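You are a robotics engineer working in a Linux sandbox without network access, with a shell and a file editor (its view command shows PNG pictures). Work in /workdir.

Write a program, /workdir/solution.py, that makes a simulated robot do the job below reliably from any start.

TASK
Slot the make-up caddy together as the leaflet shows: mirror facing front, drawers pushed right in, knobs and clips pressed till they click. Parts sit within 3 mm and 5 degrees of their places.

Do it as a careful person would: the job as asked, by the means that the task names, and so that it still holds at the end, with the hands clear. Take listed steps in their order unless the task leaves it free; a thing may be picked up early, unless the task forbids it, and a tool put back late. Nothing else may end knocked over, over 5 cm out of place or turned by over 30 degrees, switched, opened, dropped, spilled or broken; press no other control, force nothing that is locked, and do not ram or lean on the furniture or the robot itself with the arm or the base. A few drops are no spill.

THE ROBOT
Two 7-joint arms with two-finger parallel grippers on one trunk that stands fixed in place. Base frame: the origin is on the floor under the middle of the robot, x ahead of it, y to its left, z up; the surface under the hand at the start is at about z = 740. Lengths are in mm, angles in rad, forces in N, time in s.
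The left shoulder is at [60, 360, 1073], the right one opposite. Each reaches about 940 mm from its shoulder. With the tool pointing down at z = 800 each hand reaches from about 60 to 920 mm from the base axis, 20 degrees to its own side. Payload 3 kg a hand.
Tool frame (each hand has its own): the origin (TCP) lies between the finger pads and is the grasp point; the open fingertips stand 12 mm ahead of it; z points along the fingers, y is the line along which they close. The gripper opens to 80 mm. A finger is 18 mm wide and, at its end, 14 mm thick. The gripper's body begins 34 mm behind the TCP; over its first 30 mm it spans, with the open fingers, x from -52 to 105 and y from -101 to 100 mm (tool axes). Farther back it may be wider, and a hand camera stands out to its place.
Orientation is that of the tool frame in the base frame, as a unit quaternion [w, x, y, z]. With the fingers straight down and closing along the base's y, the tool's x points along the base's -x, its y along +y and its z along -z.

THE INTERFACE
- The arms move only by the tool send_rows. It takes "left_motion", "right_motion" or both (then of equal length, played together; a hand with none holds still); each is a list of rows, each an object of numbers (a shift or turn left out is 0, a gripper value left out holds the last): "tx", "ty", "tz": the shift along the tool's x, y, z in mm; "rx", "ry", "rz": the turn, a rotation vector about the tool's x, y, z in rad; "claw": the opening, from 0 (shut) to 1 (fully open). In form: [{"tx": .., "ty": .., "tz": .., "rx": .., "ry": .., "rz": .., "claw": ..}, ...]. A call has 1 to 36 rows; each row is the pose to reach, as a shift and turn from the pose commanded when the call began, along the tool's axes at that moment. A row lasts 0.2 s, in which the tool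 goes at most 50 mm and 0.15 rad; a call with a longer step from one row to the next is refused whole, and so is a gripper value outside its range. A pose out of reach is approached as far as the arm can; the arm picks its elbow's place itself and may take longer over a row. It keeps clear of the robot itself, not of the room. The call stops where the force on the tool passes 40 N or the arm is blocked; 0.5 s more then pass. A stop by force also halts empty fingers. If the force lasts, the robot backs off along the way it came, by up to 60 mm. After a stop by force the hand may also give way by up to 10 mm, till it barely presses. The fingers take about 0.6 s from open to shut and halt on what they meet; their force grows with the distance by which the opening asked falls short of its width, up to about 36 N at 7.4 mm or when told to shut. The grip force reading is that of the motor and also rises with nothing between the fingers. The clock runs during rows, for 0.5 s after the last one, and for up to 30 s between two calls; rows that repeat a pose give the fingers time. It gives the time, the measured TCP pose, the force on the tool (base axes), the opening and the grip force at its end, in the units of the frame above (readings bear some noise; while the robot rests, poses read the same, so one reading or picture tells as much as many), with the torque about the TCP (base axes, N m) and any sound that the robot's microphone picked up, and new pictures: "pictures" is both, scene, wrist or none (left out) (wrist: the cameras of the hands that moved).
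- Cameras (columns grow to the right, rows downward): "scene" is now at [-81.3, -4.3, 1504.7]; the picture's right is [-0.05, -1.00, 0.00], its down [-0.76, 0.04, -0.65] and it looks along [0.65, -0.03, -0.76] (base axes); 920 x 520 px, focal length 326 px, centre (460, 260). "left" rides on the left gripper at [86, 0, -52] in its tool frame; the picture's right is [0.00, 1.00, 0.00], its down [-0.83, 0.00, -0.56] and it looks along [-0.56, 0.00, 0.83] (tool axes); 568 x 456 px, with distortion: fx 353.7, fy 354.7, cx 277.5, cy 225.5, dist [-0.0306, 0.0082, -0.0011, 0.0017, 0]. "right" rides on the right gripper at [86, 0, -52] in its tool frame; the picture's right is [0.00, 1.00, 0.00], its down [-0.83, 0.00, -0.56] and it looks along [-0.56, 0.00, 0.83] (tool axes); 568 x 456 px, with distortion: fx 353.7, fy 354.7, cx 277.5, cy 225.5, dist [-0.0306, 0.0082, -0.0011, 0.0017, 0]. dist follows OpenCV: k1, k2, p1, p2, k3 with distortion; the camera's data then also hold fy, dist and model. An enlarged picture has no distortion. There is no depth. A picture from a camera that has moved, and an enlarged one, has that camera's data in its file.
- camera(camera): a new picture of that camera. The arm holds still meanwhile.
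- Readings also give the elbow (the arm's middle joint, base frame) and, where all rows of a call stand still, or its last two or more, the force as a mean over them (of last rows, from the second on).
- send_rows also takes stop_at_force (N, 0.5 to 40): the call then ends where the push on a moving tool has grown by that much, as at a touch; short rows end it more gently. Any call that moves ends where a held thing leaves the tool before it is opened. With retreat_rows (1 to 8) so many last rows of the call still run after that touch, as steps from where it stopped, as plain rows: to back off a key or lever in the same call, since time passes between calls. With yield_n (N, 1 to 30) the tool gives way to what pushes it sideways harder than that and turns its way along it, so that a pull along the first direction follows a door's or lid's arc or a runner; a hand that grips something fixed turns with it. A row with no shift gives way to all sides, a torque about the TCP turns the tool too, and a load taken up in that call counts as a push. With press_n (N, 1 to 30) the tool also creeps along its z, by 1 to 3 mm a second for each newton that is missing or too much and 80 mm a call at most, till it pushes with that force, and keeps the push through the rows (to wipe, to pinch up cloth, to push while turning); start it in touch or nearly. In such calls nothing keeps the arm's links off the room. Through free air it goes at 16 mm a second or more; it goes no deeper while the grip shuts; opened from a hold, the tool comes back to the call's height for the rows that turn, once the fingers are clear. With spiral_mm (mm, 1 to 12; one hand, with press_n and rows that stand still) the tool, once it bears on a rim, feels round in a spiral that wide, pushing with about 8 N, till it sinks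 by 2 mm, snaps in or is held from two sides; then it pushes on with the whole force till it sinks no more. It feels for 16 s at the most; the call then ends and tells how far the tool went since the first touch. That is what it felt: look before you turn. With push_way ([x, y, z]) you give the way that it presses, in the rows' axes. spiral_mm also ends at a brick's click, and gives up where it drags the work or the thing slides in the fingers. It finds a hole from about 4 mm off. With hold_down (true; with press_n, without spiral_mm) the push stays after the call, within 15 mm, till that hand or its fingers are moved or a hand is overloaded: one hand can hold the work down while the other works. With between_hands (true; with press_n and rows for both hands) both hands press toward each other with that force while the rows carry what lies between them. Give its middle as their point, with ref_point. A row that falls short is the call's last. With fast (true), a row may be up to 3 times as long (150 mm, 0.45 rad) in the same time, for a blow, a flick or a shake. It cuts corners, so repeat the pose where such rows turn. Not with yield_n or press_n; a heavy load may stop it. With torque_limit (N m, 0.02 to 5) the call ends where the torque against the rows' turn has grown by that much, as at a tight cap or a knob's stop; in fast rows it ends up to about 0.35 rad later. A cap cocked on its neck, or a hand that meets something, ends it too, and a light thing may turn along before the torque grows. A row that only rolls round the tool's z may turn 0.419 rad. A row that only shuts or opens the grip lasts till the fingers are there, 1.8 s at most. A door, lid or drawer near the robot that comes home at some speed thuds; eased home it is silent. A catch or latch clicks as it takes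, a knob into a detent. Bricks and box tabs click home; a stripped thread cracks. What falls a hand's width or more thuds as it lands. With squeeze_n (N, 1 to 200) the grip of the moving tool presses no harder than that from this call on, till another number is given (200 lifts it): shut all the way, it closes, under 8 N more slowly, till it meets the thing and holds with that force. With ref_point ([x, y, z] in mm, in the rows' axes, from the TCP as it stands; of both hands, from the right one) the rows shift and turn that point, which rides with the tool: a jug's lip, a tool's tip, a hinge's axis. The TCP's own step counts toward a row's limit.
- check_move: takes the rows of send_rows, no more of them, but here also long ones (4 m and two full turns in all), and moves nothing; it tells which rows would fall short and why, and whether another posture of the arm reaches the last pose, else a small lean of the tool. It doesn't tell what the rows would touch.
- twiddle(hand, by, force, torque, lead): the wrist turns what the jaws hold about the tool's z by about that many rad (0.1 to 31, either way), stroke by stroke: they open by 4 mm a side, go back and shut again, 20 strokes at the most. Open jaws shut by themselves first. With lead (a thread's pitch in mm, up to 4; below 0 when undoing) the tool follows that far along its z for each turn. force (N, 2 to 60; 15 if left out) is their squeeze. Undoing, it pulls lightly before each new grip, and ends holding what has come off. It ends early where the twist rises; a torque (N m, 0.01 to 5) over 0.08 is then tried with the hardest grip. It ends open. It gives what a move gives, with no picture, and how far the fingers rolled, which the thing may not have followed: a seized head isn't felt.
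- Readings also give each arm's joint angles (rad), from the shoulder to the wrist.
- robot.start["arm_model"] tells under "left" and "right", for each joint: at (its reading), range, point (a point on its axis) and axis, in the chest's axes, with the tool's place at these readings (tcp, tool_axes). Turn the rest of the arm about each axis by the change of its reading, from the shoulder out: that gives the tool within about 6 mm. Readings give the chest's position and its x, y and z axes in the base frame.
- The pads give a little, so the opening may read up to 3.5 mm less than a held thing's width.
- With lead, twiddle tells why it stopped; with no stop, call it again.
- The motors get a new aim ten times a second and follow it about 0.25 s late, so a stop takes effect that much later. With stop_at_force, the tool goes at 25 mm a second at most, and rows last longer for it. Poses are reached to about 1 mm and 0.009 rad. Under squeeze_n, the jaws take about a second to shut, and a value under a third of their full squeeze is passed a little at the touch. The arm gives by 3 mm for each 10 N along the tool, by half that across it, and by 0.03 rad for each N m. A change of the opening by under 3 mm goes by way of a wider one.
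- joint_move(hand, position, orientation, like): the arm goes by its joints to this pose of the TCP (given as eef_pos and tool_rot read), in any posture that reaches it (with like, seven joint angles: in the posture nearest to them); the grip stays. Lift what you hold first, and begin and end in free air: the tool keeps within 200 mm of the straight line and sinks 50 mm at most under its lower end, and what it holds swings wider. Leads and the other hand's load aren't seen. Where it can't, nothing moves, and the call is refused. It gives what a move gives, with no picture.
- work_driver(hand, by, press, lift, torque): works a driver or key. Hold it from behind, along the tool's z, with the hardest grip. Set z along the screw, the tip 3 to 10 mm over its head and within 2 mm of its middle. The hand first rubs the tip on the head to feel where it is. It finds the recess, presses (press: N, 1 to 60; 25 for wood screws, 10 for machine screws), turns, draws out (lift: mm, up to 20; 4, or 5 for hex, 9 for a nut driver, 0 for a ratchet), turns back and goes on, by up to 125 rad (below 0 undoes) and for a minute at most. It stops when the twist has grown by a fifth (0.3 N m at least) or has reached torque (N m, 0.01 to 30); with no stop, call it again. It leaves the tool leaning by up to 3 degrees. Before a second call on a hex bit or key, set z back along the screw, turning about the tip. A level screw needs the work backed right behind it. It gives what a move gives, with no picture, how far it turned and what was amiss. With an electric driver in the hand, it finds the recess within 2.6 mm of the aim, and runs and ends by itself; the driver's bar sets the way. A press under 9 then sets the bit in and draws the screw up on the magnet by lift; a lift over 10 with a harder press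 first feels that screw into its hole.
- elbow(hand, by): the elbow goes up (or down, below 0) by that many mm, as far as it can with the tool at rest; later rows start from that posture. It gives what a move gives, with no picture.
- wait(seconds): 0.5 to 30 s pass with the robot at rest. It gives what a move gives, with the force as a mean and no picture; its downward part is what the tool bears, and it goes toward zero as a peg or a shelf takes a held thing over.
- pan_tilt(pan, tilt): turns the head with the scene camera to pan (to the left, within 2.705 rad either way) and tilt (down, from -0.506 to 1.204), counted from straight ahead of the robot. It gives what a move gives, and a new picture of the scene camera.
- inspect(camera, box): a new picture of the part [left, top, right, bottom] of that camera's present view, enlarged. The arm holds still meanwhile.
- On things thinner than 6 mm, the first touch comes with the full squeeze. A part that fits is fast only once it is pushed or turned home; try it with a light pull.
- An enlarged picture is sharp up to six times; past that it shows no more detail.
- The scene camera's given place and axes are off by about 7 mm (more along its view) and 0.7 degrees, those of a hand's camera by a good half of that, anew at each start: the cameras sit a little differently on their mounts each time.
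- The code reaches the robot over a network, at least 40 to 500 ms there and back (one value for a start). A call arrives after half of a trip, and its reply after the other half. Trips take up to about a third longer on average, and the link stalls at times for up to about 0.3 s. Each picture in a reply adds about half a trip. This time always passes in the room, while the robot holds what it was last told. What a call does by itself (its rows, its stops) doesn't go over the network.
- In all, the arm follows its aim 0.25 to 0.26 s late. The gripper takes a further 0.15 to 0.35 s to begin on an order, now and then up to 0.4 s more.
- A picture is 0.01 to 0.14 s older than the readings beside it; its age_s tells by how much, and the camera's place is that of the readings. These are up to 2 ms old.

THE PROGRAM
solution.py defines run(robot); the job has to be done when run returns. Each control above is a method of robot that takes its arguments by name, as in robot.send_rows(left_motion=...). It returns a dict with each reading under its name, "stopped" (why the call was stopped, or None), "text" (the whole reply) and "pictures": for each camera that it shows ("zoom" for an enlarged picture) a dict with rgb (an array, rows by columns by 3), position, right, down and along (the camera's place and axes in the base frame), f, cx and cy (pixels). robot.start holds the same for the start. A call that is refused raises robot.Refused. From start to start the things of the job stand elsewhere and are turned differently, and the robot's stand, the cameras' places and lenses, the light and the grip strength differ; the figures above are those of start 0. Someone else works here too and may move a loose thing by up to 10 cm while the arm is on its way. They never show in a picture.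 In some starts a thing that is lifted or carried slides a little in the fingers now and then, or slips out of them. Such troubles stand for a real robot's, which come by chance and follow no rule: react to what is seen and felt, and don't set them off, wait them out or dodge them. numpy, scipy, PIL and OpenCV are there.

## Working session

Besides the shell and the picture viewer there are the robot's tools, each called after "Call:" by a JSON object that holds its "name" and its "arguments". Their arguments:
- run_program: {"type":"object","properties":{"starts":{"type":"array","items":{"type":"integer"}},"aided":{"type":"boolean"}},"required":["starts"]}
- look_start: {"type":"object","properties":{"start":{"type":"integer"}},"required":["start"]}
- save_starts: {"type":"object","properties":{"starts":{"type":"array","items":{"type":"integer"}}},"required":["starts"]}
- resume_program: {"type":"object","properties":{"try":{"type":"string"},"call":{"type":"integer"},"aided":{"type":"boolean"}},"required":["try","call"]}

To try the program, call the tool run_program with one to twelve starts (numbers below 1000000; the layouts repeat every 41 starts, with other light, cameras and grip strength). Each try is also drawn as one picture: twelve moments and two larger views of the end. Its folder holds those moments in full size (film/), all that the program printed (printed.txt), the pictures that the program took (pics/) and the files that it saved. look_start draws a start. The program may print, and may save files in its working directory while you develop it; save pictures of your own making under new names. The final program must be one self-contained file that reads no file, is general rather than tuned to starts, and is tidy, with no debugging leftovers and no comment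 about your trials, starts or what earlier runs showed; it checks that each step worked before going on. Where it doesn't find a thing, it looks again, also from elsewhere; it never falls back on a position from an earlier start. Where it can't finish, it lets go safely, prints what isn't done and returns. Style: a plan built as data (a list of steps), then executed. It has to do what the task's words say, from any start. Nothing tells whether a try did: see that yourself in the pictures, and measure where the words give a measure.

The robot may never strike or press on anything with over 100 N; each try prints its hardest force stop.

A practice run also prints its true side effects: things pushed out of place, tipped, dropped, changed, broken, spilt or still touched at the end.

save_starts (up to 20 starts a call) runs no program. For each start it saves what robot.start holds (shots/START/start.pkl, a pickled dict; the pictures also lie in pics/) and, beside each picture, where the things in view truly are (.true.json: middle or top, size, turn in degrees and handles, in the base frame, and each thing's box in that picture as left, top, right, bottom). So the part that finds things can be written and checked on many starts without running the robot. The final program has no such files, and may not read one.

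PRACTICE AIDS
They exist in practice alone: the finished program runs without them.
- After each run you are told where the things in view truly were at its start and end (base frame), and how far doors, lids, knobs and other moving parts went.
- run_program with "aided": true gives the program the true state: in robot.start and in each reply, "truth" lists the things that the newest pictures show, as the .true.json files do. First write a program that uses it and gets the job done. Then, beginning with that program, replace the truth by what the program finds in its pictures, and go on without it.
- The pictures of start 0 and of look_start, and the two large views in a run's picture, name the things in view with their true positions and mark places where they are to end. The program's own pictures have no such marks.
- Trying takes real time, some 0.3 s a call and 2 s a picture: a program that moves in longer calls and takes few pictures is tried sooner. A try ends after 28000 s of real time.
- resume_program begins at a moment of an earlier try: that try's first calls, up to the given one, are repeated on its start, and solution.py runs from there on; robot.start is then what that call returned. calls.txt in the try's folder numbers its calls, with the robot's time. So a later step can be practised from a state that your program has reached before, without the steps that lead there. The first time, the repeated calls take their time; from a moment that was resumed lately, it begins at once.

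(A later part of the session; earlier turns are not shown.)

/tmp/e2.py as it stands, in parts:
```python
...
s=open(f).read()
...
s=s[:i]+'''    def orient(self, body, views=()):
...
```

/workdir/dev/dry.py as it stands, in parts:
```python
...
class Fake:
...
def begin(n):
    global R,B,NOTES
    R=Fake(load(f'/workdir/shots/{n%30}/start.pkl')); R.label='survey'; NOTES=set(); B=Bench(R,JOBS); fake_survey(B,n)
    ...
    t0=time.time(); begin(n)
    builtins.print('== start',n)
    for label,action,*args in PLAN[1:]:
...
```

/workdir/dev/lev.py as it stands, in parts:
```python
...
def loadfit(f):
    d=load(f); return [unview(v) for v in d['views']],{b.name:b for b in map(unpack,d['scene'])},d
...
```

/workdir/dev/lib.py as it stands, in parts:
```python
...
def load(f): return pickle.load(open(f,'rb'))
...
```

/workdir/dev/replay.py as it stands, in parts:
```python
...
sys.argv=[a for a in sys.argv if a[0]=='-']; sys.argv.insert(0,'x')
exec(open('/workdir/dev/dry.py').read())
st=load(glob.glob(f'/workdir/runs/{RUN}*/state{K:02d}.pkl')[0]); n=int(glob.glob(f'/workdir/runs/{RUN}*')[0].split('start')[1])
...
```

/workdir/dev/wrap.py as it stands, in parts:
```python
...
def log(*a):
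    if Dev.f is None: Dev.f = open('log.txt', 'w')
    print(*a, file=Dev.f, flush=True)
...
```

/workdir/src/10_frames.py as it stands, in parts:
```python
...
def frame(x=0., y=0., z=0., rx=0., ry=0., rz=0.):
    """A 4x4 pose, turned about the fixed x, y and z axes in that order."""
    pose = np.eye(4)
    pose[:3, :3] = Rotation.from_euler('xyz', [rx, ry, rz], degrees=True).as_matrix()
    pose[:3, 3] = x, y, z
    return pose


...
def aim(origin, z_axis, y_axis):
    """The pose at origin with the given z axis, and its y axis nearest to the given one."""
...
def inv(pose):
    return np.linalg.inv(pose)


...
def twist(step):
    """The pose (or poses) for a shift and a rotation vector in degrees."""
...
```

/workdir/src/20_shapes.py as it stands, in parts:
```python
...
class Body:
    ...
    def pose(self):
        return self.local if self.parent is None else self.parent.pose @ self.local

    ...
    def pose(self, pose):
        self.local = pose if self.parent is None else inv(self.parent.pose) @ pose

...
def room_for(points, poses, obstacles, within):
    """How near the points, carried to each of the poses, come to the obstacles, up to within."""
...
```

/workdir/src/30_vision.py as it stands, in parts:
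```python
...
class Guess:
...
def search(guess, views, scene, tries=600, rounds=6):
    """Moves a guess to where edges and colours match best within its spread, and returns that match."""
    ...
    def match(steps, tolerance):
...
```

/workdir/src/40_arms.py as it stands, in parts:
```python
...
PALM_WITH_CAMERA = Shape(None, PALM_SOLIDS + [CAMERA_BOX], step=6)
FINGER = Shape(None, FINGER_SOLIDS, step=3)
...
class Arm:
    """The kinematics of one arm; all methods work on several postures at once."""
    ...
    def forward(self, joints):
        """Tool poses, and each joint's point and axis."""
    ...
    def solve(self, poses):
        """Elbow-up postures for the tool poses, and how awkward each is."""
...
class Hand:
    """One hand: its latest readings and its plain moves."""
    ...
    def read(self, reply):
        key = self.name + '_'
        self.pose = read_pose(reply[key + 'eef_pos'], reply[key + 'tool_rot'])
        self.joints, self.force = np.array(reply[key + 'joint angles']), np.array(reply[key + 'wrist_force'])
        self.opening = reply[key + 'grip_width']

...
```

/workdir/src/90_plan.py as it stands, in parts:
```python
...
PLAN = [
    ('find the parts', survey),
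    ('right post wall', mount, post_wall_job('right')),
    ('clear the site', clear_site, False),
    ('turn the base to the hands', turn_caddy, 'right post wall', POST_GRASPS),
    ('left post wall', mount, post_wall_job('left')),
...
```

```bash
cd /workdir && cat > dev/t17.py <<'E'
import sys
STARTS=[int(a) for a in sys.argv[1:]]; sys.argv=sys.argv[:1]
exec(open('/workdir/dev/dry.py').read())
_put=Fake.put; ST={}
def put(s,h,pose,q):
    _put(s,h,pose,q)
    if q[5]<.35 or q[3]>2.75: k=(s.label,h); o=ST.get(k,(9,0)); ST[k]=(min(o[0],q[5]),max(o[1],q[3]))
Fake.put=put
_j=Hand.jump
def jump(h,pose,q):
    P=h.arm.forward(np.linspace(h.joints,q,30))[0][:,:3,3]; d=P[-1]-P[0]; t=np.clip((P-P[0])@d/(d@d+1e-9),0,1)
    off=np.linalg.norm(P-P[0]-t[:,None]*d,axis=1).max(); sink=min(P[0,2],P[-1,2])-P[:,2].min()
    if off>170 or sink>35: builtins.print(f'   swing {R.label} {h.name} off {off:.0f} sink {sink:.0f}',h.joints,q)
    _j(h,pose,q)
Hand.jump=jump
for n in STARTS:
    begin(n); ST.clear(); builtins.print('== start',n)
    for label,action,*args in PLAN[1:]:
        R.label=label
        try: action(B,*args)
        except Trouble as e: builtins.print('TROUBLE',label,e); break
    builtins.print('  ',' | '.join(f'{k[0]} {k[1][0]} j6 {v[0]:.2f} j4 {v[1]:.2f}' for k,v in ST.items()),flush=True)
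E
(timeout 560 python dev/t17.py 9 1 2 > /tmp/o1 2>&1 &  timeout 560 python dev/t17.py 3 4 5 > /tmp/o2 2>&1; wait); cat /tmp/o1 /tmp/o2 | cut -c1-700; grep -c "refused" runs/02[234]*/log.txt | grep -v ":0"
```

```text
== start 9
     aside clear the site : left clip [ 701.78 -146.09  746.25] -> [ 701.78 -146.09  746.25] False 2s
     aside clear round the caddy : cup [404. 122. 790.] -> [430. 320. 790.] True 0s
     aside clear round the caddy : left clip [ 701.78 -146.09  746.25] -> [ 670.   -180.    746.25] True 8s
     aside lower drawer : lower drawer [ 503.  -289.   758.5] -> [ 390.  -380.   758.5] True 1s
     right lower drawer -6.7 0.1s [-43.25 -27.    33.  ] z [ 0.    0.5  -0.87] x [0.   0.87 0.5 ] turn 0 lean 0
   swing lower knob left off 184 sink 0 [-0.1  -0.91 -0.    2.65 -0.    1.4  -0.1 ] [ 0.67  1.04  0.01  0.58  0.07  1.63 -2.46]
   left side wall l j6 0.29 j4 2.57 | left divider l j6 0.30 j4 2.34 | lower drawer r j6 0.40 j4 2.96 | upper drawer r j6 -0.40 j4 2.87 | lower knob r j6 0.33 j4 1.69
== start 1
     aside clear the site : right clip [ 746.46 -108.15  746.25] -> [ 410.   -380.    746.25] True 3s
     aside clear the site : lower knob [641.59  -2.6  746.67] -> [ 670.   -200.    746.67] True 7s
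     right back board -7.7 0.9s [70.  0. 82.] z [-0.26  0.   -0.97] x [-0.97  0.    0.26] turn 0 lean 3
   swing lower knob left off 177 sink 0 [-0.1  -0.91 -0.    2.65 -0.    1.4  -0.1 ] [ 0.67  0.99  0.01  0.66  0.08  1.6  -2.46]
   swing upper knob left off 189 sink 0 [ 0.64  1.13  0.03  0.63  0.19  1.67 -2.5 ] [-0.1  -0.91 -0.    2.65 -0.    1.4  -0.1 ]
   left side wall l j6 0.29 j4 2.57 | left divider l j6 0.30 j4 2.34 | lower drawer r j6 0.24 j4 2.71 | upper drawer r j6 0.15 j4 2.62 | upper knob r j6 0.33 j4 2.54 | left clip r j6 0.30 j4 2.75
== start 2
     left left clip -6.1 0.4s [ 0. -0. 15.] z [-0.03  0.26 -0.97] x [-0.12  0.96  0.26] turn 0 lean 0
     aside clear the site : left clip [ 625.7  -192.47  746.25] -> [390.   200.   746.25] True 4s
     aside clear the site : lower knob [ 675.18 -110.7   751.  ] -> [ 410.   -388.79  746.67] True 11s
   clear the site r j6 0.79 j4 2.77 | left side wall l j6 0.29 j4 2.57 | left divider l j6 0.30 j4 2.34 | lower drawer r j6 0.20 j4 2.78 | upper drawer r j6 -0.29 j4 2.74 | upper knob r j6 0.50 j4 2.77 | cup r j6 0.94 j4 2.76
== start 3
   swing upper knob right off 73 sink 39 [-0.02  0.12  0.03  2.52  1.26  1.03  0.59] [ 0.38  0.49 -0.09  1.94 -1.    0.48 -1.45]
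   swing upper knob right off 71 sink 38 [ 0.31  0.56 -0.06  1.84 -0.96  0.48 -1.54] [ 0.02  0.12  0.04  2.52  1.29  1.01 -2.54]
   left side wall l j6 0.26 j4 2.51 | left divider l j6 0.34 j4 2.23 | lower drawer r j6 0.05 j4 2.74 | upper drawer r j6 0.22 j4 2.72 | cup r j6 0.99 j4 2.78
== start 4
     aside clear the site : right clip [660.99 -55.31 746.25] -> [660.99 -55.31 746.25] False 3s
     aside clear the site : lower knob [651.78 -90.92 746.67] -> [ 650.   -300.    746.67] True 5s
     aside clear round the caddy : right clip [660.99 -55.31 746.25] -> [590.   280.   746.25] True 5s
   left side wall l j6 0.26 j4 2.51 | left divider l j6 0.34 j4 2.23 | lower drawer r j6 0.07 j4 2.69 | upper drawer r j6 -0.41 j4 2.82 | upper knob r j6 0.33 j4 2.57 | left clip l j6 0.35 j4 2.23 | cup r j6 0.96 j4 2.78
== start 5
     aside clear the site : left clip [693.63 -34.54 746.25] -> [450.   300.   746.25] True 5s
     aside clear the site : lower knob [647.37  17.   751.  ] -> [390. 120. 751.] True 93s
     aside clear round the caddy : lower knob [390. 120. 751.] -> [ 661.21 -220.    746.67] True 5s
     aside left divider : cup [774. 262. 790.] -> [570. 320. 790.] True 1s
     right upper drawer -6.3 0.1s [ 43.25 -27.    33.  ] z [ 0.    0.62 -0.79] x [0.   0.79 0.62] turn 0 lean 0
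   swing upper knob left off 170 sink 0 [ 0.66  0.95  0.01  0.74  0.07  1.56 -2.48] [-0.1  -0.91 -0.    2.65 -0.    1.4  -0.1 ]
   clear the site l j6 0.31 j4 2.61 | clear round the caddy r j6 -0.21 j4 2.37 | left side wall l j6 0.29 j4 2.57 | left divider l j6 0.30 j4 2.34 | lower drawer r j6 -0.47 j4 2.67 | upper drawer r j6 0.23 j4 2.85 | upper knob r j6 0.33 j4 2.54 | cup r j6 0.94 j4 2.76
```

```bash
cd /workdir && sed -n 1936,1960p runs/024_start5/log.txt | sed "s/ T \[[^]]*\]//; s/  */ /g; s/send_ //" | cut -c1-200; cat > /tmp/t.py <<'E'
exec(open('/workdir/dev/lev.py').read().split("if __name__")[0])
import re
L=open('runs/024_start5/log.txt').read().split('\n')[1930:1960]
f=[re.search(r'f\d\d\d',l).group(0) for l in L if re.match(r'  f\d\d\d',l)][-1]
views,sc,d=loadfit(f'runs/024_start5/{f}.pkl')
st=load('runs/024_start5/state23.pkl')
s=load('/workdir/shots/5/start.pkl')
chest = aim(s['chest position'], s['chest axes'][2], s['chest axes'][1])
A=Arm(s['arm_model']['right'],chest)
T0=views[0].pose@inv(st['cams']['right'][0])@frame(z=70); T1=twist([634.74,23.63,956.91,-105.6,98.33,82.09])
q0,q1=A.solve(np.array([T0,T1]))[0]; print(T0,q0,q1)
Q=np.linspace(q0,q1,25); P=A.forward(Q)[0]
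for q,p in zip(Q,P):
    c={n:room_for(np.vstack([PALM_WITH_CAMERA.skin,FINGER.skin]),p[None],[b],60)[0] for n,b in sc.items() if n!='left pocket front'}
    n=min(c,key=c.get); print(p[:3,3],p[:3,2],n,round(c[n]))
E
python /tmp/t.py
```

```text
#1180 2534.7 r n6 [ 0. 0. -25.] -> [619.8 -64. 939.7] F [ 0. -0.2 -0.2] w 63.6 
#1181 2536.2 r n4 [ 0. 0. -45.] -> [ 636.1 -106.4 941.8] F [-0.3 0. 0.6] w 63.6 
 < hand_over 41s True
 > hand_over left pocket front
#1182 2539.9 r joint n1 [0 0 0] -> [ 339.8 -390.1 1140. ] F [ 0.1 -0.8 -0.5] w 63.6 
 meeting 0.4s 88 grasps (array([447.4 , 170.16, 924.15, 103.78, 37.84, -78.8 ]), array([-34.59, 0. , 16.18, 109.58, 0. , 142.8 ]))
#1183 2545.4 l joint n1 [0 0 0] -> [447.1 170.6 924. ] F [0.1 0.6 0.4] w 4.6 
 grasp 0.0s -1.4 right left pocket front [-34.59 0. 16.18] z [0.97 0. 0.26] x [-0.26 0. 0.97] turn 0 lean 0
#1184 2547.3 r n5 [ 0.1 0.3 -75. ] -> [ 339.4 -389.6 1215.1] F [ 1.2 -0.3 0.7] w 63.6 
#1185 2550.9 r joint n1 [0 0 0] -> [ 392.7 151.3 1046.3] F [ 0.2 -0.4 -0.1] w 63.6 
#1186 2553.0 r n1 [0 0 0] 0.625 -> [ 392.7 151.2 1046.4] F [-0.2 -0.4 -0.3] w 49.8 
 f285 0.2s | left pocket front [-0.39 -0.14 0.39 0.02 -0.73 -0.03] sup 0.94 n 100
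#1189 2555.9 r n1 [0 0 0] 0.21250000000000005 -> [ 392.7 151.2 1046.4] F [ 0. 0. -0.4] w 16.9 
#1190 2557.6 r n5 [-0.7 -0. 47.4] -> [407. 150.3 999.6] F [-0.9 -0.8 0.1] w 16.9 
#1191 2559.8 r n7 [-0. -0. 22.] {'stop_at_force': 6} -> [413. 148.8 979.9] F [-0.2 0.2 0. ] w 16.9 
#1192 2561.3 r n1 [0 0 0] 0.0 -> [412.7 148.9 979.8] F [-0.6 0. -0.4] w 4.6 
#1193 2562.9 l n1 [0 0 0] 0.21250000000000005 -> [447.2 170.6 924. ] F [0.6 0.1 0.2] w 17.6 
#1194 2564.9 l n6 [ 0. 0. -25.] -> [461.5 190.6 927.6] F [ 0.5 -0.6 -0.2] w 17.6 
#1195 2566.4 l n4 [ -0. -0. -45.] -> [486.8 226.1 933.5] F [0.3 0.2 0.4] w 17.6 
 < hand_over 33s True
 > hand_over left pocket front
#1196 2571.3 l joint n1 [0 0 0] -> [ 340. 389.8 1140.3] F [ 0. -0.2 -0.5] w 17.6 
 meeting 0.9s 1 grasps None
 meeting 0.2s 291 grasps (array([ 634.74, 23.63, 956.91, -105.6 , 98.33, 82.09]), array([ 10.67, 0. , -3.85, 0. , -15. , 0. ]))
#1197 2576.6 r joint n1 [0 0 0] -> [551.2 63.4 944.3] F [ 0.7 -1.7 0.9] w 4.6 STOP stopped (right hand): the force on the tool passed its limit at 46 N (the readings are from after the stop) heard=pop
[[ -0.57  -0.77   0.29 412.79]
 [ -0.81   0.58  -0.04 148.4 ]
 [ -0.14  -0.26  -0.96 979.4 ]
 [  0.     0.     0.     1.  ]] [ 1.04  0.26 -0.02  2.01 -0.38  0.79  0.33] [ 0.28  0.74  0.09  1.44  0.97  1.43 -1.68]
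[412.79 148.4  979.4 ] [ 0.29 -0.04 -0.96] wall rack 60
[424.52 140.96 974.07] [ 0.24 -0.06 -0.97] wall rack 60
[435.5  133.59 968.79] [ 0.19 -0.07 -0.98] wall rack 60
[445.78 126.38 963.6 ] [ 0.14 -0.07 -0.99] wall rack 60
[455.41 119.38 958.56] [ 0.09 -0.07 -0.99] wall rack 60
[464.47 112.65 953.73] [ 0.04 -0.07 -1.  ] wall rack 60
[473.04 106.23 949.15] [-0.01 -0.06 -1.  ] wall rack 60
[481.2  100.16 944.89] [-0.06 -0.04 -1.  ] wall rack 60
[489.03  94.46 940.98] [-0.12 -0.02 -0.99] mirror 56
[496.62  89.14 937.47] [-0.17  0.01 -0.99] mirror 49
[504.07  84.2  934.43] [-0.21  0.04 -0.98] mirror 42
[511.46  79.61 931.88] [-0.26  0.07 -0.96] mirror 35
[518.88  75.35 929.87] [-0.3   0.11 -0.95] mirror 30
[526.43  71.37 928.43] [-0.34  0.15 -0.93] mirror 27
[534.17  67.62 927.61] [-0.38  0.2  -0.9 ] mirror 26
[542.19  64.04 927.42] [-0.41  0.25 -0.88] mirror 26
[550.56  60.54 927.9 ] [-0.44  0.3  -0.85] mirror 27
[559.33  57.04 929.07] [-0.46  0.36 -0.81] right clip 28
[568.56  53.45 930.93] [-0.48  0.41 -0.78] right clip 30
[578.27  49.65 933.5 ] [-0.49  0.47 -0.74] right clip 33
[588.51  45.54 936.79] [-0.5   0.52 -0.69] right clip 39
[599.29  41.   940.78] [-0.5   0.58 -0.65] right clip 48
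[610.59  35.92 945.48] [-0.5   0.63 -0.6 ] right clip 59
[622.42  30.17 950.86] [-0.49  0.68 -0.54] wall rack 60
[634.74  23.63 956.91] [-0.48  0.73 -0.49] wall rack 60
```

```bash
cd /workdir && f() { sed "s/{'stop_at_force': \([0-9.]*\)}/<\1>/; s/  */ /g; s/send_ //" | cut -c1-${1:-200}; }; grep -B7 -A9 "^#257 " runs/024_start9/log.txt | f; echo;  grep -B7 -A6 "^#881 " runs/024_start3/log.txt | f; grep -h -B8 "TROUBLE there is no room" runs/024_start3/log.txt runs/024_start11/log.txt | f 150 | head -70
```

```text
#250 545.8 l joint n1 [0 0 0] -> [ 340.3 390. 1139.9] F [0.9 0.2 0.1] T [-0.03 0.01 0.02] w 79.5 
#251 549.0 r joint n1 [0 0 0] -> [518.4 338.3 900.3] F [-0.2 -0.3 -0.1] T [-0.01 -0.01 -0.03] w 80.2 
#252 551.5 r n6 [-42.4 0. 73.5] -> [518.6 338.6 814.9] F [ 0.5 -0.8 -0.2] T [ 0.02 -0.01 0.02] w 80.2 
#253 552.8 r n1 [0 0 0] 0.625 -> [518.5 338.5 814.7] F [ 1. -0.1 0. ] T [-0.02 -0.04 0. ] w 49.8 
 f061 0.2s | lower knob [ 0.01 -0.08 0. 0. 0.01 0.08] sup 0.74 n 86
#255 554.3 r n1 [0 0 0] 0.4342264790324137 -> [518.5 338.5 814.7] F [ 0.8 -1. -0.2] T [ 0. -0.04 -0.01] w 35.1 
#256 555.8 r n5 [-0. 0.1 48. ] -> [529.6 359.1 772.8] F [0.1 0.1 0.1] T [ 0. 0.01 -0.02] w 35.1 
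#257 557.9 r n7 [-0. -0. 22.] <6> -> [534.7 367.7 755. ] F [-0.3 -0.2 0.1] T [-0.01 0.04 0.03] w 35.1 STOP stopped in row 7 (right hand): the force on the tool passed its limit at 40 N (the readings a
#258 558.8 r n2 [ 0. 0. -0.7] -> [534.9 367.5 756.3] F [ 0.2 -0.8 0. ] T [ 0.02 -0.01 -0.01] w 35.1 
#259 560.0 r n1 [0 0 0] 0.0 -> [534.9 367.5 756.5] F [-0.8 0.7 1.3] T [-0.01 0.02 -0.02] w 21.1 
#260 562.3 r n9 [ 14. -0. -24.3] <12> -> [534.6 367.7 783.8] F [0.5 0.1 0.6] T [ 0. -0.02 0. ] w 21.1 
#261 564.5 r n7 [ 58.3 -0.2 -100.7] -> [534.5 369.2 900.3] F [-0.2 0. -1.7] T [-0.01 -0.05 -0.02] w 21.1 
#262 572.4 r n36 [-140.1 260.8 -87.6] -> [679.3 95.4 906.2] F [ 0.1 0.1 -0.2] T [0.01 0.04 0.02] w 21.1 
#263 579.3 r n32 [ 198.2 -155.5 -113.5] -> [ 669.8 -181.3 899. ] F [0.5 0.3 0.8] T [-0.04 -0.02 0. ] w 21.1 
#264 581.3 r n7 [-51.5 0. 89.6] -> [ 668.9 -181.1 796.6] F [ 0.2 -0.2 -0.4] T [ 0. -0.03 -0.01] w 21.1 
#265 582.4 r n3 [-12.5 -0. 21.7] -> [ 669.5 -180.9 772. ] F [ 0.4 0.4 -0.9] T [-0.03 0. 0.01] w 21.1 
#266 584.8 r n9 [-7.5 0. 13. ] <4> -> [ 669. -181. 756.6] F [-0.3 0.2 -0.5] T [-0.01 0.03 0.01] w 21.1 

 grasp 0.7s -2.0 right upper knob [ 4.14 -6.88 5.06] z [-0.52 0.86 -0.01] x [-0.02 -0.02 -1. ] turn 0 lean 0
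#875 2168.2 r joint n1 [0 0 0] -> [ 631.8 -379.4 826.2] F [-0.5 0.3 -0.2] T [-0.01 0.01 0.02] w 79.5 
#876 2169.6 r n1 [0 0 0] 0.625 -> [ 631.7 -379.4 826.2] F [-0.6 0.4 -0.4] T [0. 0.01 0.03] w 49.7 
 f201 0.1s | upper knob [-0.29 0.1 -0.02 0.01 -0. 0.01] sup 0.89 n 106
#878 2171.6 r n1 [0 0 0] 0.32664958920505144 -> [ 631.7 -379.4 826.2] F [0.7 0.1 0. ] T [-0.02 -0.04 -0.02] w 26.5 
#879 2173.6 r n6 [-0. 0.3 48. ] -> [ 631.7 -379.9 777.2] F [0. 0.2 0.2] T [ 0. -0.01 0.01] w 26.5 
#880 2175.8 r n7 [ 0. 0. 22.] <6> -> [ 631.5 -379.1 755.9] F [ 0.2 0. -1.2] T [0.03 0. 0. ] w 26.5 
#881 2177.1 r n1 [0 0 0] 0.0 -> [ 631.7 -379. 757.6] F [-0.4 0.5 0.1] T [ 0.02 -0.01 -0.01] w 12.4 STOP stopped in row 1 (right hand): the force on the tool passed its limit at 40 N (the readings are 
#882 2178.3 r n1 [0 0 0] 0.32664958920505144 -> [ 631.9 -379.1 757.6] F [-0.3 0.3 0.2] T [-0.01 0.03 -0.02] w 26.4 
#883 2180.9 r n9 [ 0.1 0. -58.6] -> [ 631.8 -380.1 815.7] F [-0.3 0.1 0.5] T [ 0.01 0.02 -0.02] w 26.4 
 grasp 0.7s -2.0 right upper knob [ 4.14 -6.88 5.06] z [-0.52 0.86 -0.01] x [-0.02 -0.02 -1. ] turn 0 lean 0
#884 2182.5 r joint n1 [0 0 0] -> [ 631.7 -379.4 826.6] F [-1.1 -0.2 -0.2] T [0.03 0.02 0.01] w 26.4 
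#885 2184.3 r n1 [0 0 0] 0.625 -> [ 631.7 -379. 826.4] F [ 0.2 -0.1 0.4] T [-0.02 -0.01 0. ] w 50.5 
 f202 0.1s | upper knob [-3.19 -9.66 -0.04 0.01 -0. -0.88] sup 0.92 n 108
#301 774.9 r joint n1 [0 0 0] -> [ 673. -391. 889.6] F [-0.4 0.3 -0.4] T [ 0. -0.03 0.01] w 79.4 
#303 778.1 r joint n1 [0 0 0] -> [ 700.6 -277.2 890.4] F [0.5 0.4 0.6] T [0.04 0.02 0.02] w 79.4 
 f078 4.8s seek lower knob views 3 r 27 q 0.31 [ 595.76 -282.02 749.09 -5.87 94.97 -149.66]
#305 784.6 r joint n1 [0 0 0] -> [ 666.6 -242.1 874.8] F [ 0.3 -0.2 0.3] T [ 0.02 0.01 -0.01] w 79.4 
#307 792.5 r joint n1 [0 0 0] -> [ 571.5 -247. 892.7] F [-0.5 -0.2 1. ] T [ 0.01 -0.01 0.02] w 79.4 
#309 797.8 r joint n1 [0 0 0] -> [ 595.7 -281.9 899.7] F [-0.4 0.3 -0.1] T [ 0.02 -0.01 0.01] w 79.4 
 f079 4.2s seek lower knob views 3 r 27 q 0.65 [ 590.49 -292.96 748.39 -12.1 108.16 100.97]
 grasp 1.8s -inf right lower knob None
TROUBLE there is no room to grip the lower knob
--
#325 863.2 r joint n1 [0 0 0] -> [ 673.2 -391.2 890.2] F [ 0.7 -0.7 -0.3] T [0.01 0.07 0.02] w 79.8 
#327 866.3 r joint n1 [0 0 0] -> [ 700.9 -277.1 890.5] F [-0.6 -0.2 0.1] T [-0.02 0.02 0.04] w 79.8 
 f083 3.5s seek lower knob views 3 r 27 q 0.28 [ 598.33 -286.14 753.48 147.54 -63.56 -70.78]
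#329 873.5 r joint n1 [0 0 0] -> [ 597.6 -367.9 874.3] F [ 0.8 0.2 -0.3] T [-0.02 0. -0.04] w 79.8 
#331 880.2 r joint n1 [0 0 0] -> [ 593.8 -240.1 892.3] F [ 0.4 0.5 -0.1] T [-0.03 -0.01 0. ] w 79.8 
#333 888.4 r joint n1 [0 0 0] -> [ 678.2 -283.4 874.8] F [0.1 0.5 1.1] T [ 0.02 -0.01 0.03] w 79.8 
 f084 3.5s seek lower knob views 3 r 27 q 0.65 [ 590.41 -292.99 748.13 -60.69 -94.83 -108.48]
 grasp 0.3s -inf right lower knob None
TROUBLE there is no room to grip the lower knob
--
#349 956.7 r joint n1 [0 0 0] -> [ 672.7 -391.3 889.5] F [0.5 1. 0.5] T [-0.03 -0.02 -0.01] w 79.6 
#351 959.9 r joint n1 [0 0 0] -> [ 700.8 -277.5 890.1] F [0.3 0. 0.7] T [-0.01 -0.01 -0.04] w 79.6 
 f088 4.4s seek lower knob views 3 r 27 q 0.42 [ 599. -289.53 754.67 -31.98 -137.24 -59.43]
#353 965.5 r joint n1 [0 0 0] -> [ 668.3 -243.1 876.3] F [ 0.4 0.5 -0.4] T [-0.02 -0.02 0.02] w 79.6 
#355 973.4 r joint n1 [0 0 0] -> [ 573.2 -248.4 894.2] F [-0.7 0.5 0.2] T [-0.01 0. 0.03] w 79.6 
#357 978.0 r joint n1 [0 0 0] -> [ 577.2 -326.8 893.9] F [ 0.6 1.5 -0.1] T [-0.04 -0.04 0.03] w 79.6 
 f089 5.2s seek lower knob views 3 r 27 q 0.65 [ 590.22 -293.02 748.09 -59.75 72.97 54.38]
 grasp 0.4s -inf right lower knob None
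TROUBLE there is no room to grip the lower knob
--
#836 2051.7 r joint n1 [0 0 0] -> [ 339.5 -390.5 1140. ] F [-0.4 -0.5 0.9] T [-0.03 -0.07 0. ] w 50.0 
 f196 1.3s seek upper knob views 1 r 200 q 0.57 [ 639.96 -235.71 746.97 -56.72 74.13 58.78]
#838 2056.8 r joint n1 [0 0 0] -> [ 644.5 -233.8 896. ] F [-0.1 -0.2 -0.5] T [-0.02 0.03 -0.03] w 50.0 
#839 2058.2 r n1 [0 0 0] 1.0 -> [ 644.4 -234.1 896. ] F [-1.1 0.2 -0.4] T [ 0. -0.02 -0.03] w 80.2 
#841 2063.6 r joint n1 [0 0 0] -> [ 713.9 -271.5 870.6] F [-0.2 0.3 -0.1] T [-0.02 -0.01 -0.02] w 80.2 
#843 2066.2 r joint n1 [0 0 0] -> [ 642.9 -315.2 871.4] F [0.2 0. 0.1] T [0. 0. 0.04] w 80.2 
 f197 4.1s seek upper knob views 3 r 27 q 0.81 [ 640.37 -235.51 746.96 -52.8 76.09 54.67]
 grasp 0.6s -inf right upper knob None
TROUBLE there is no room to grip the upper knob
--
#1056 2516.6 r n1 [0 0 0] 1.0 -> [ 656.9 -334.9 895.8] F [-0.5 -0.4 -0.6] T [0.02 0.01 0.01] w 79.9 
#1058 2522.3 r joint n1 [0 0 0] -> [ 727.5 -370.8 870.2] F [ 0.1 0.7 -0.1] T [-0.03 -0.03 0.01] w 79.9 
#1060 2525.5 r joint n1 [0 0 0] -> [ 614.8 -404. 869.9] F [0.2 0.1 0.1] T [-0.02 -0.01 0.03] w 79.9 
 f236 3.2s seek left clip views 3 r 27 q 0.70 [ 654.22 -330.79 739.37 -1.29 -0.36 -29.75]
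 mark left clip 0.30 [ 654.22 -330.5 751.86 172.73 -45.87 0.55]
 mark left clip 0.06 [ 654.22 -330.5 751.86 172.73 -45.87 0.55]
 mark left clip 0.03 [ 654.22 -330.5 751.86 172.73 -45.87 0.55]
 grasp 0.2s -inf right left clip None
TROUBLE there is no room to grip the left clip
--
 f179 0.2s | left clip [-0.18 0.45 -0.22 0.02 0.01 0.29] sup 0.94 n 48
#757 1401.6 l n1 [0 0 0] 0.4625 -> [658.5 79.7 823.6] F [0.5 0.2 0. ] T [ 0.04 -0.02 0.03] w 37.0 
#758 1403.4 l n6 [ 0.5 0.1 48.1] -> [666. 70.3 776.9] F [ 0.4 -0.3 0.3] T [ 0.02 0.01 -0.01] w 37.0 
#759 1405.4 l n7 [ 0. -0. 22.] <6> -> [669.2 65.2 755.7] F [-0.3 0. -0.3] T [ 0.02 -0.02 -0.01] w 37.0 
#760 1406.5 l n1 [0 0 0] 0.0 -> [669.2 65.2 755.8] F [-0.6 0.2 -0.4] T [ 0.01 0.02 -0.01] w 0.2 
#761 1407.7 l n1 [0 0 0] 0.4625 -> [669.2 65.2 755.8] F [ 0.5 0. -0.7] T [-0.01 -0.02 0.02] w 36.8 
#762 1410.1 l n9 [ -0. 0. -60.] -> [660.1 78.7 813.9] F [1. 0.3 0. ] T [-0.04 -0.03 -0.03] w 36.8 
 grasp 0.4s -inf left left clip None
TROUBLE there is no room to grip the left clip
--
#777 1458.9 l n1 [0 0 0] 1.0 -> [606.1 45.2 903.6] F [ 0.6 -0.5 -0.1] T [ 0.01 -0.01 0.02] w 80.3 
#779 1464.3 l joint n1 [0 0 0] -> [685.9 83.5 875.5] F [ 0.3 0.6 -0.5] T [0.02 0. 0.01] w 80.3 
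#781 1467.3 l joint n1 [0 0 0] -> [565. 120.5 875.4] F [-0.8 -0.1 -0.5] T [-0.01 -0.06 0.01] w 80.3 
 f183 2.8s seek left clip views 3 r 27 q 0.70 [608.03 41.81 739.82 -0. 0. 46.62]
 mark left clip 0.32 [608.03 41.82 752.32 165.3 71.23 -0. ]
 mark left clip 0.13 [608.03 41.82 752.32 165.3 71.23 -0. ]
 mark left clip 0.07 [608.03 41.82 752.32 165.3 71.23 -0. ]
 grasp 2.2s -inf left left clip None
TROUBLE there is no room to grip the left clip
```

```bash
cd /workdir && wc -l src/*.py && ls dev && ls
```

```text
   122 src/10_frames.py
   375 src/20_shapes.py
   394 src/30_vision.py
   273 src/40_arms.py
   259 src/50_bench.py
   107 src/60_survey.py
   163 src/70_take.py
   142 src/72_regrasp.py
    63 src/75_turn.py
   186 src/77_room.py
   292 src/80_set.py
   179 src/90_plan.py
  2555 total
base.py
basepos.py
build.py
cal1.py
cal2.py
col.py
crop.py
dry.py
ex1.py
ex2.py
ex3.py
ex4.py
ex5.py
ex6.py
ex7.py
h_err.py
h_ik.py
h_wall.py
lev.py
lib.py
meas.py
mont.py
replay.py
show.sh
sub.py
t1.py
t10.py
t11.py
t12.py
t13.py
t14.py
t15.py
t16.py
t17.py
t2.py
t3.py
t4.py
t5.py
t6.py
t7.py
t8.py
t9.py
wrap.py
dev
pics
runs
shots
solution.py
src
src_bak_2000
src_bak_2100
src_bak_2130
src_bak_2300
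start0
```

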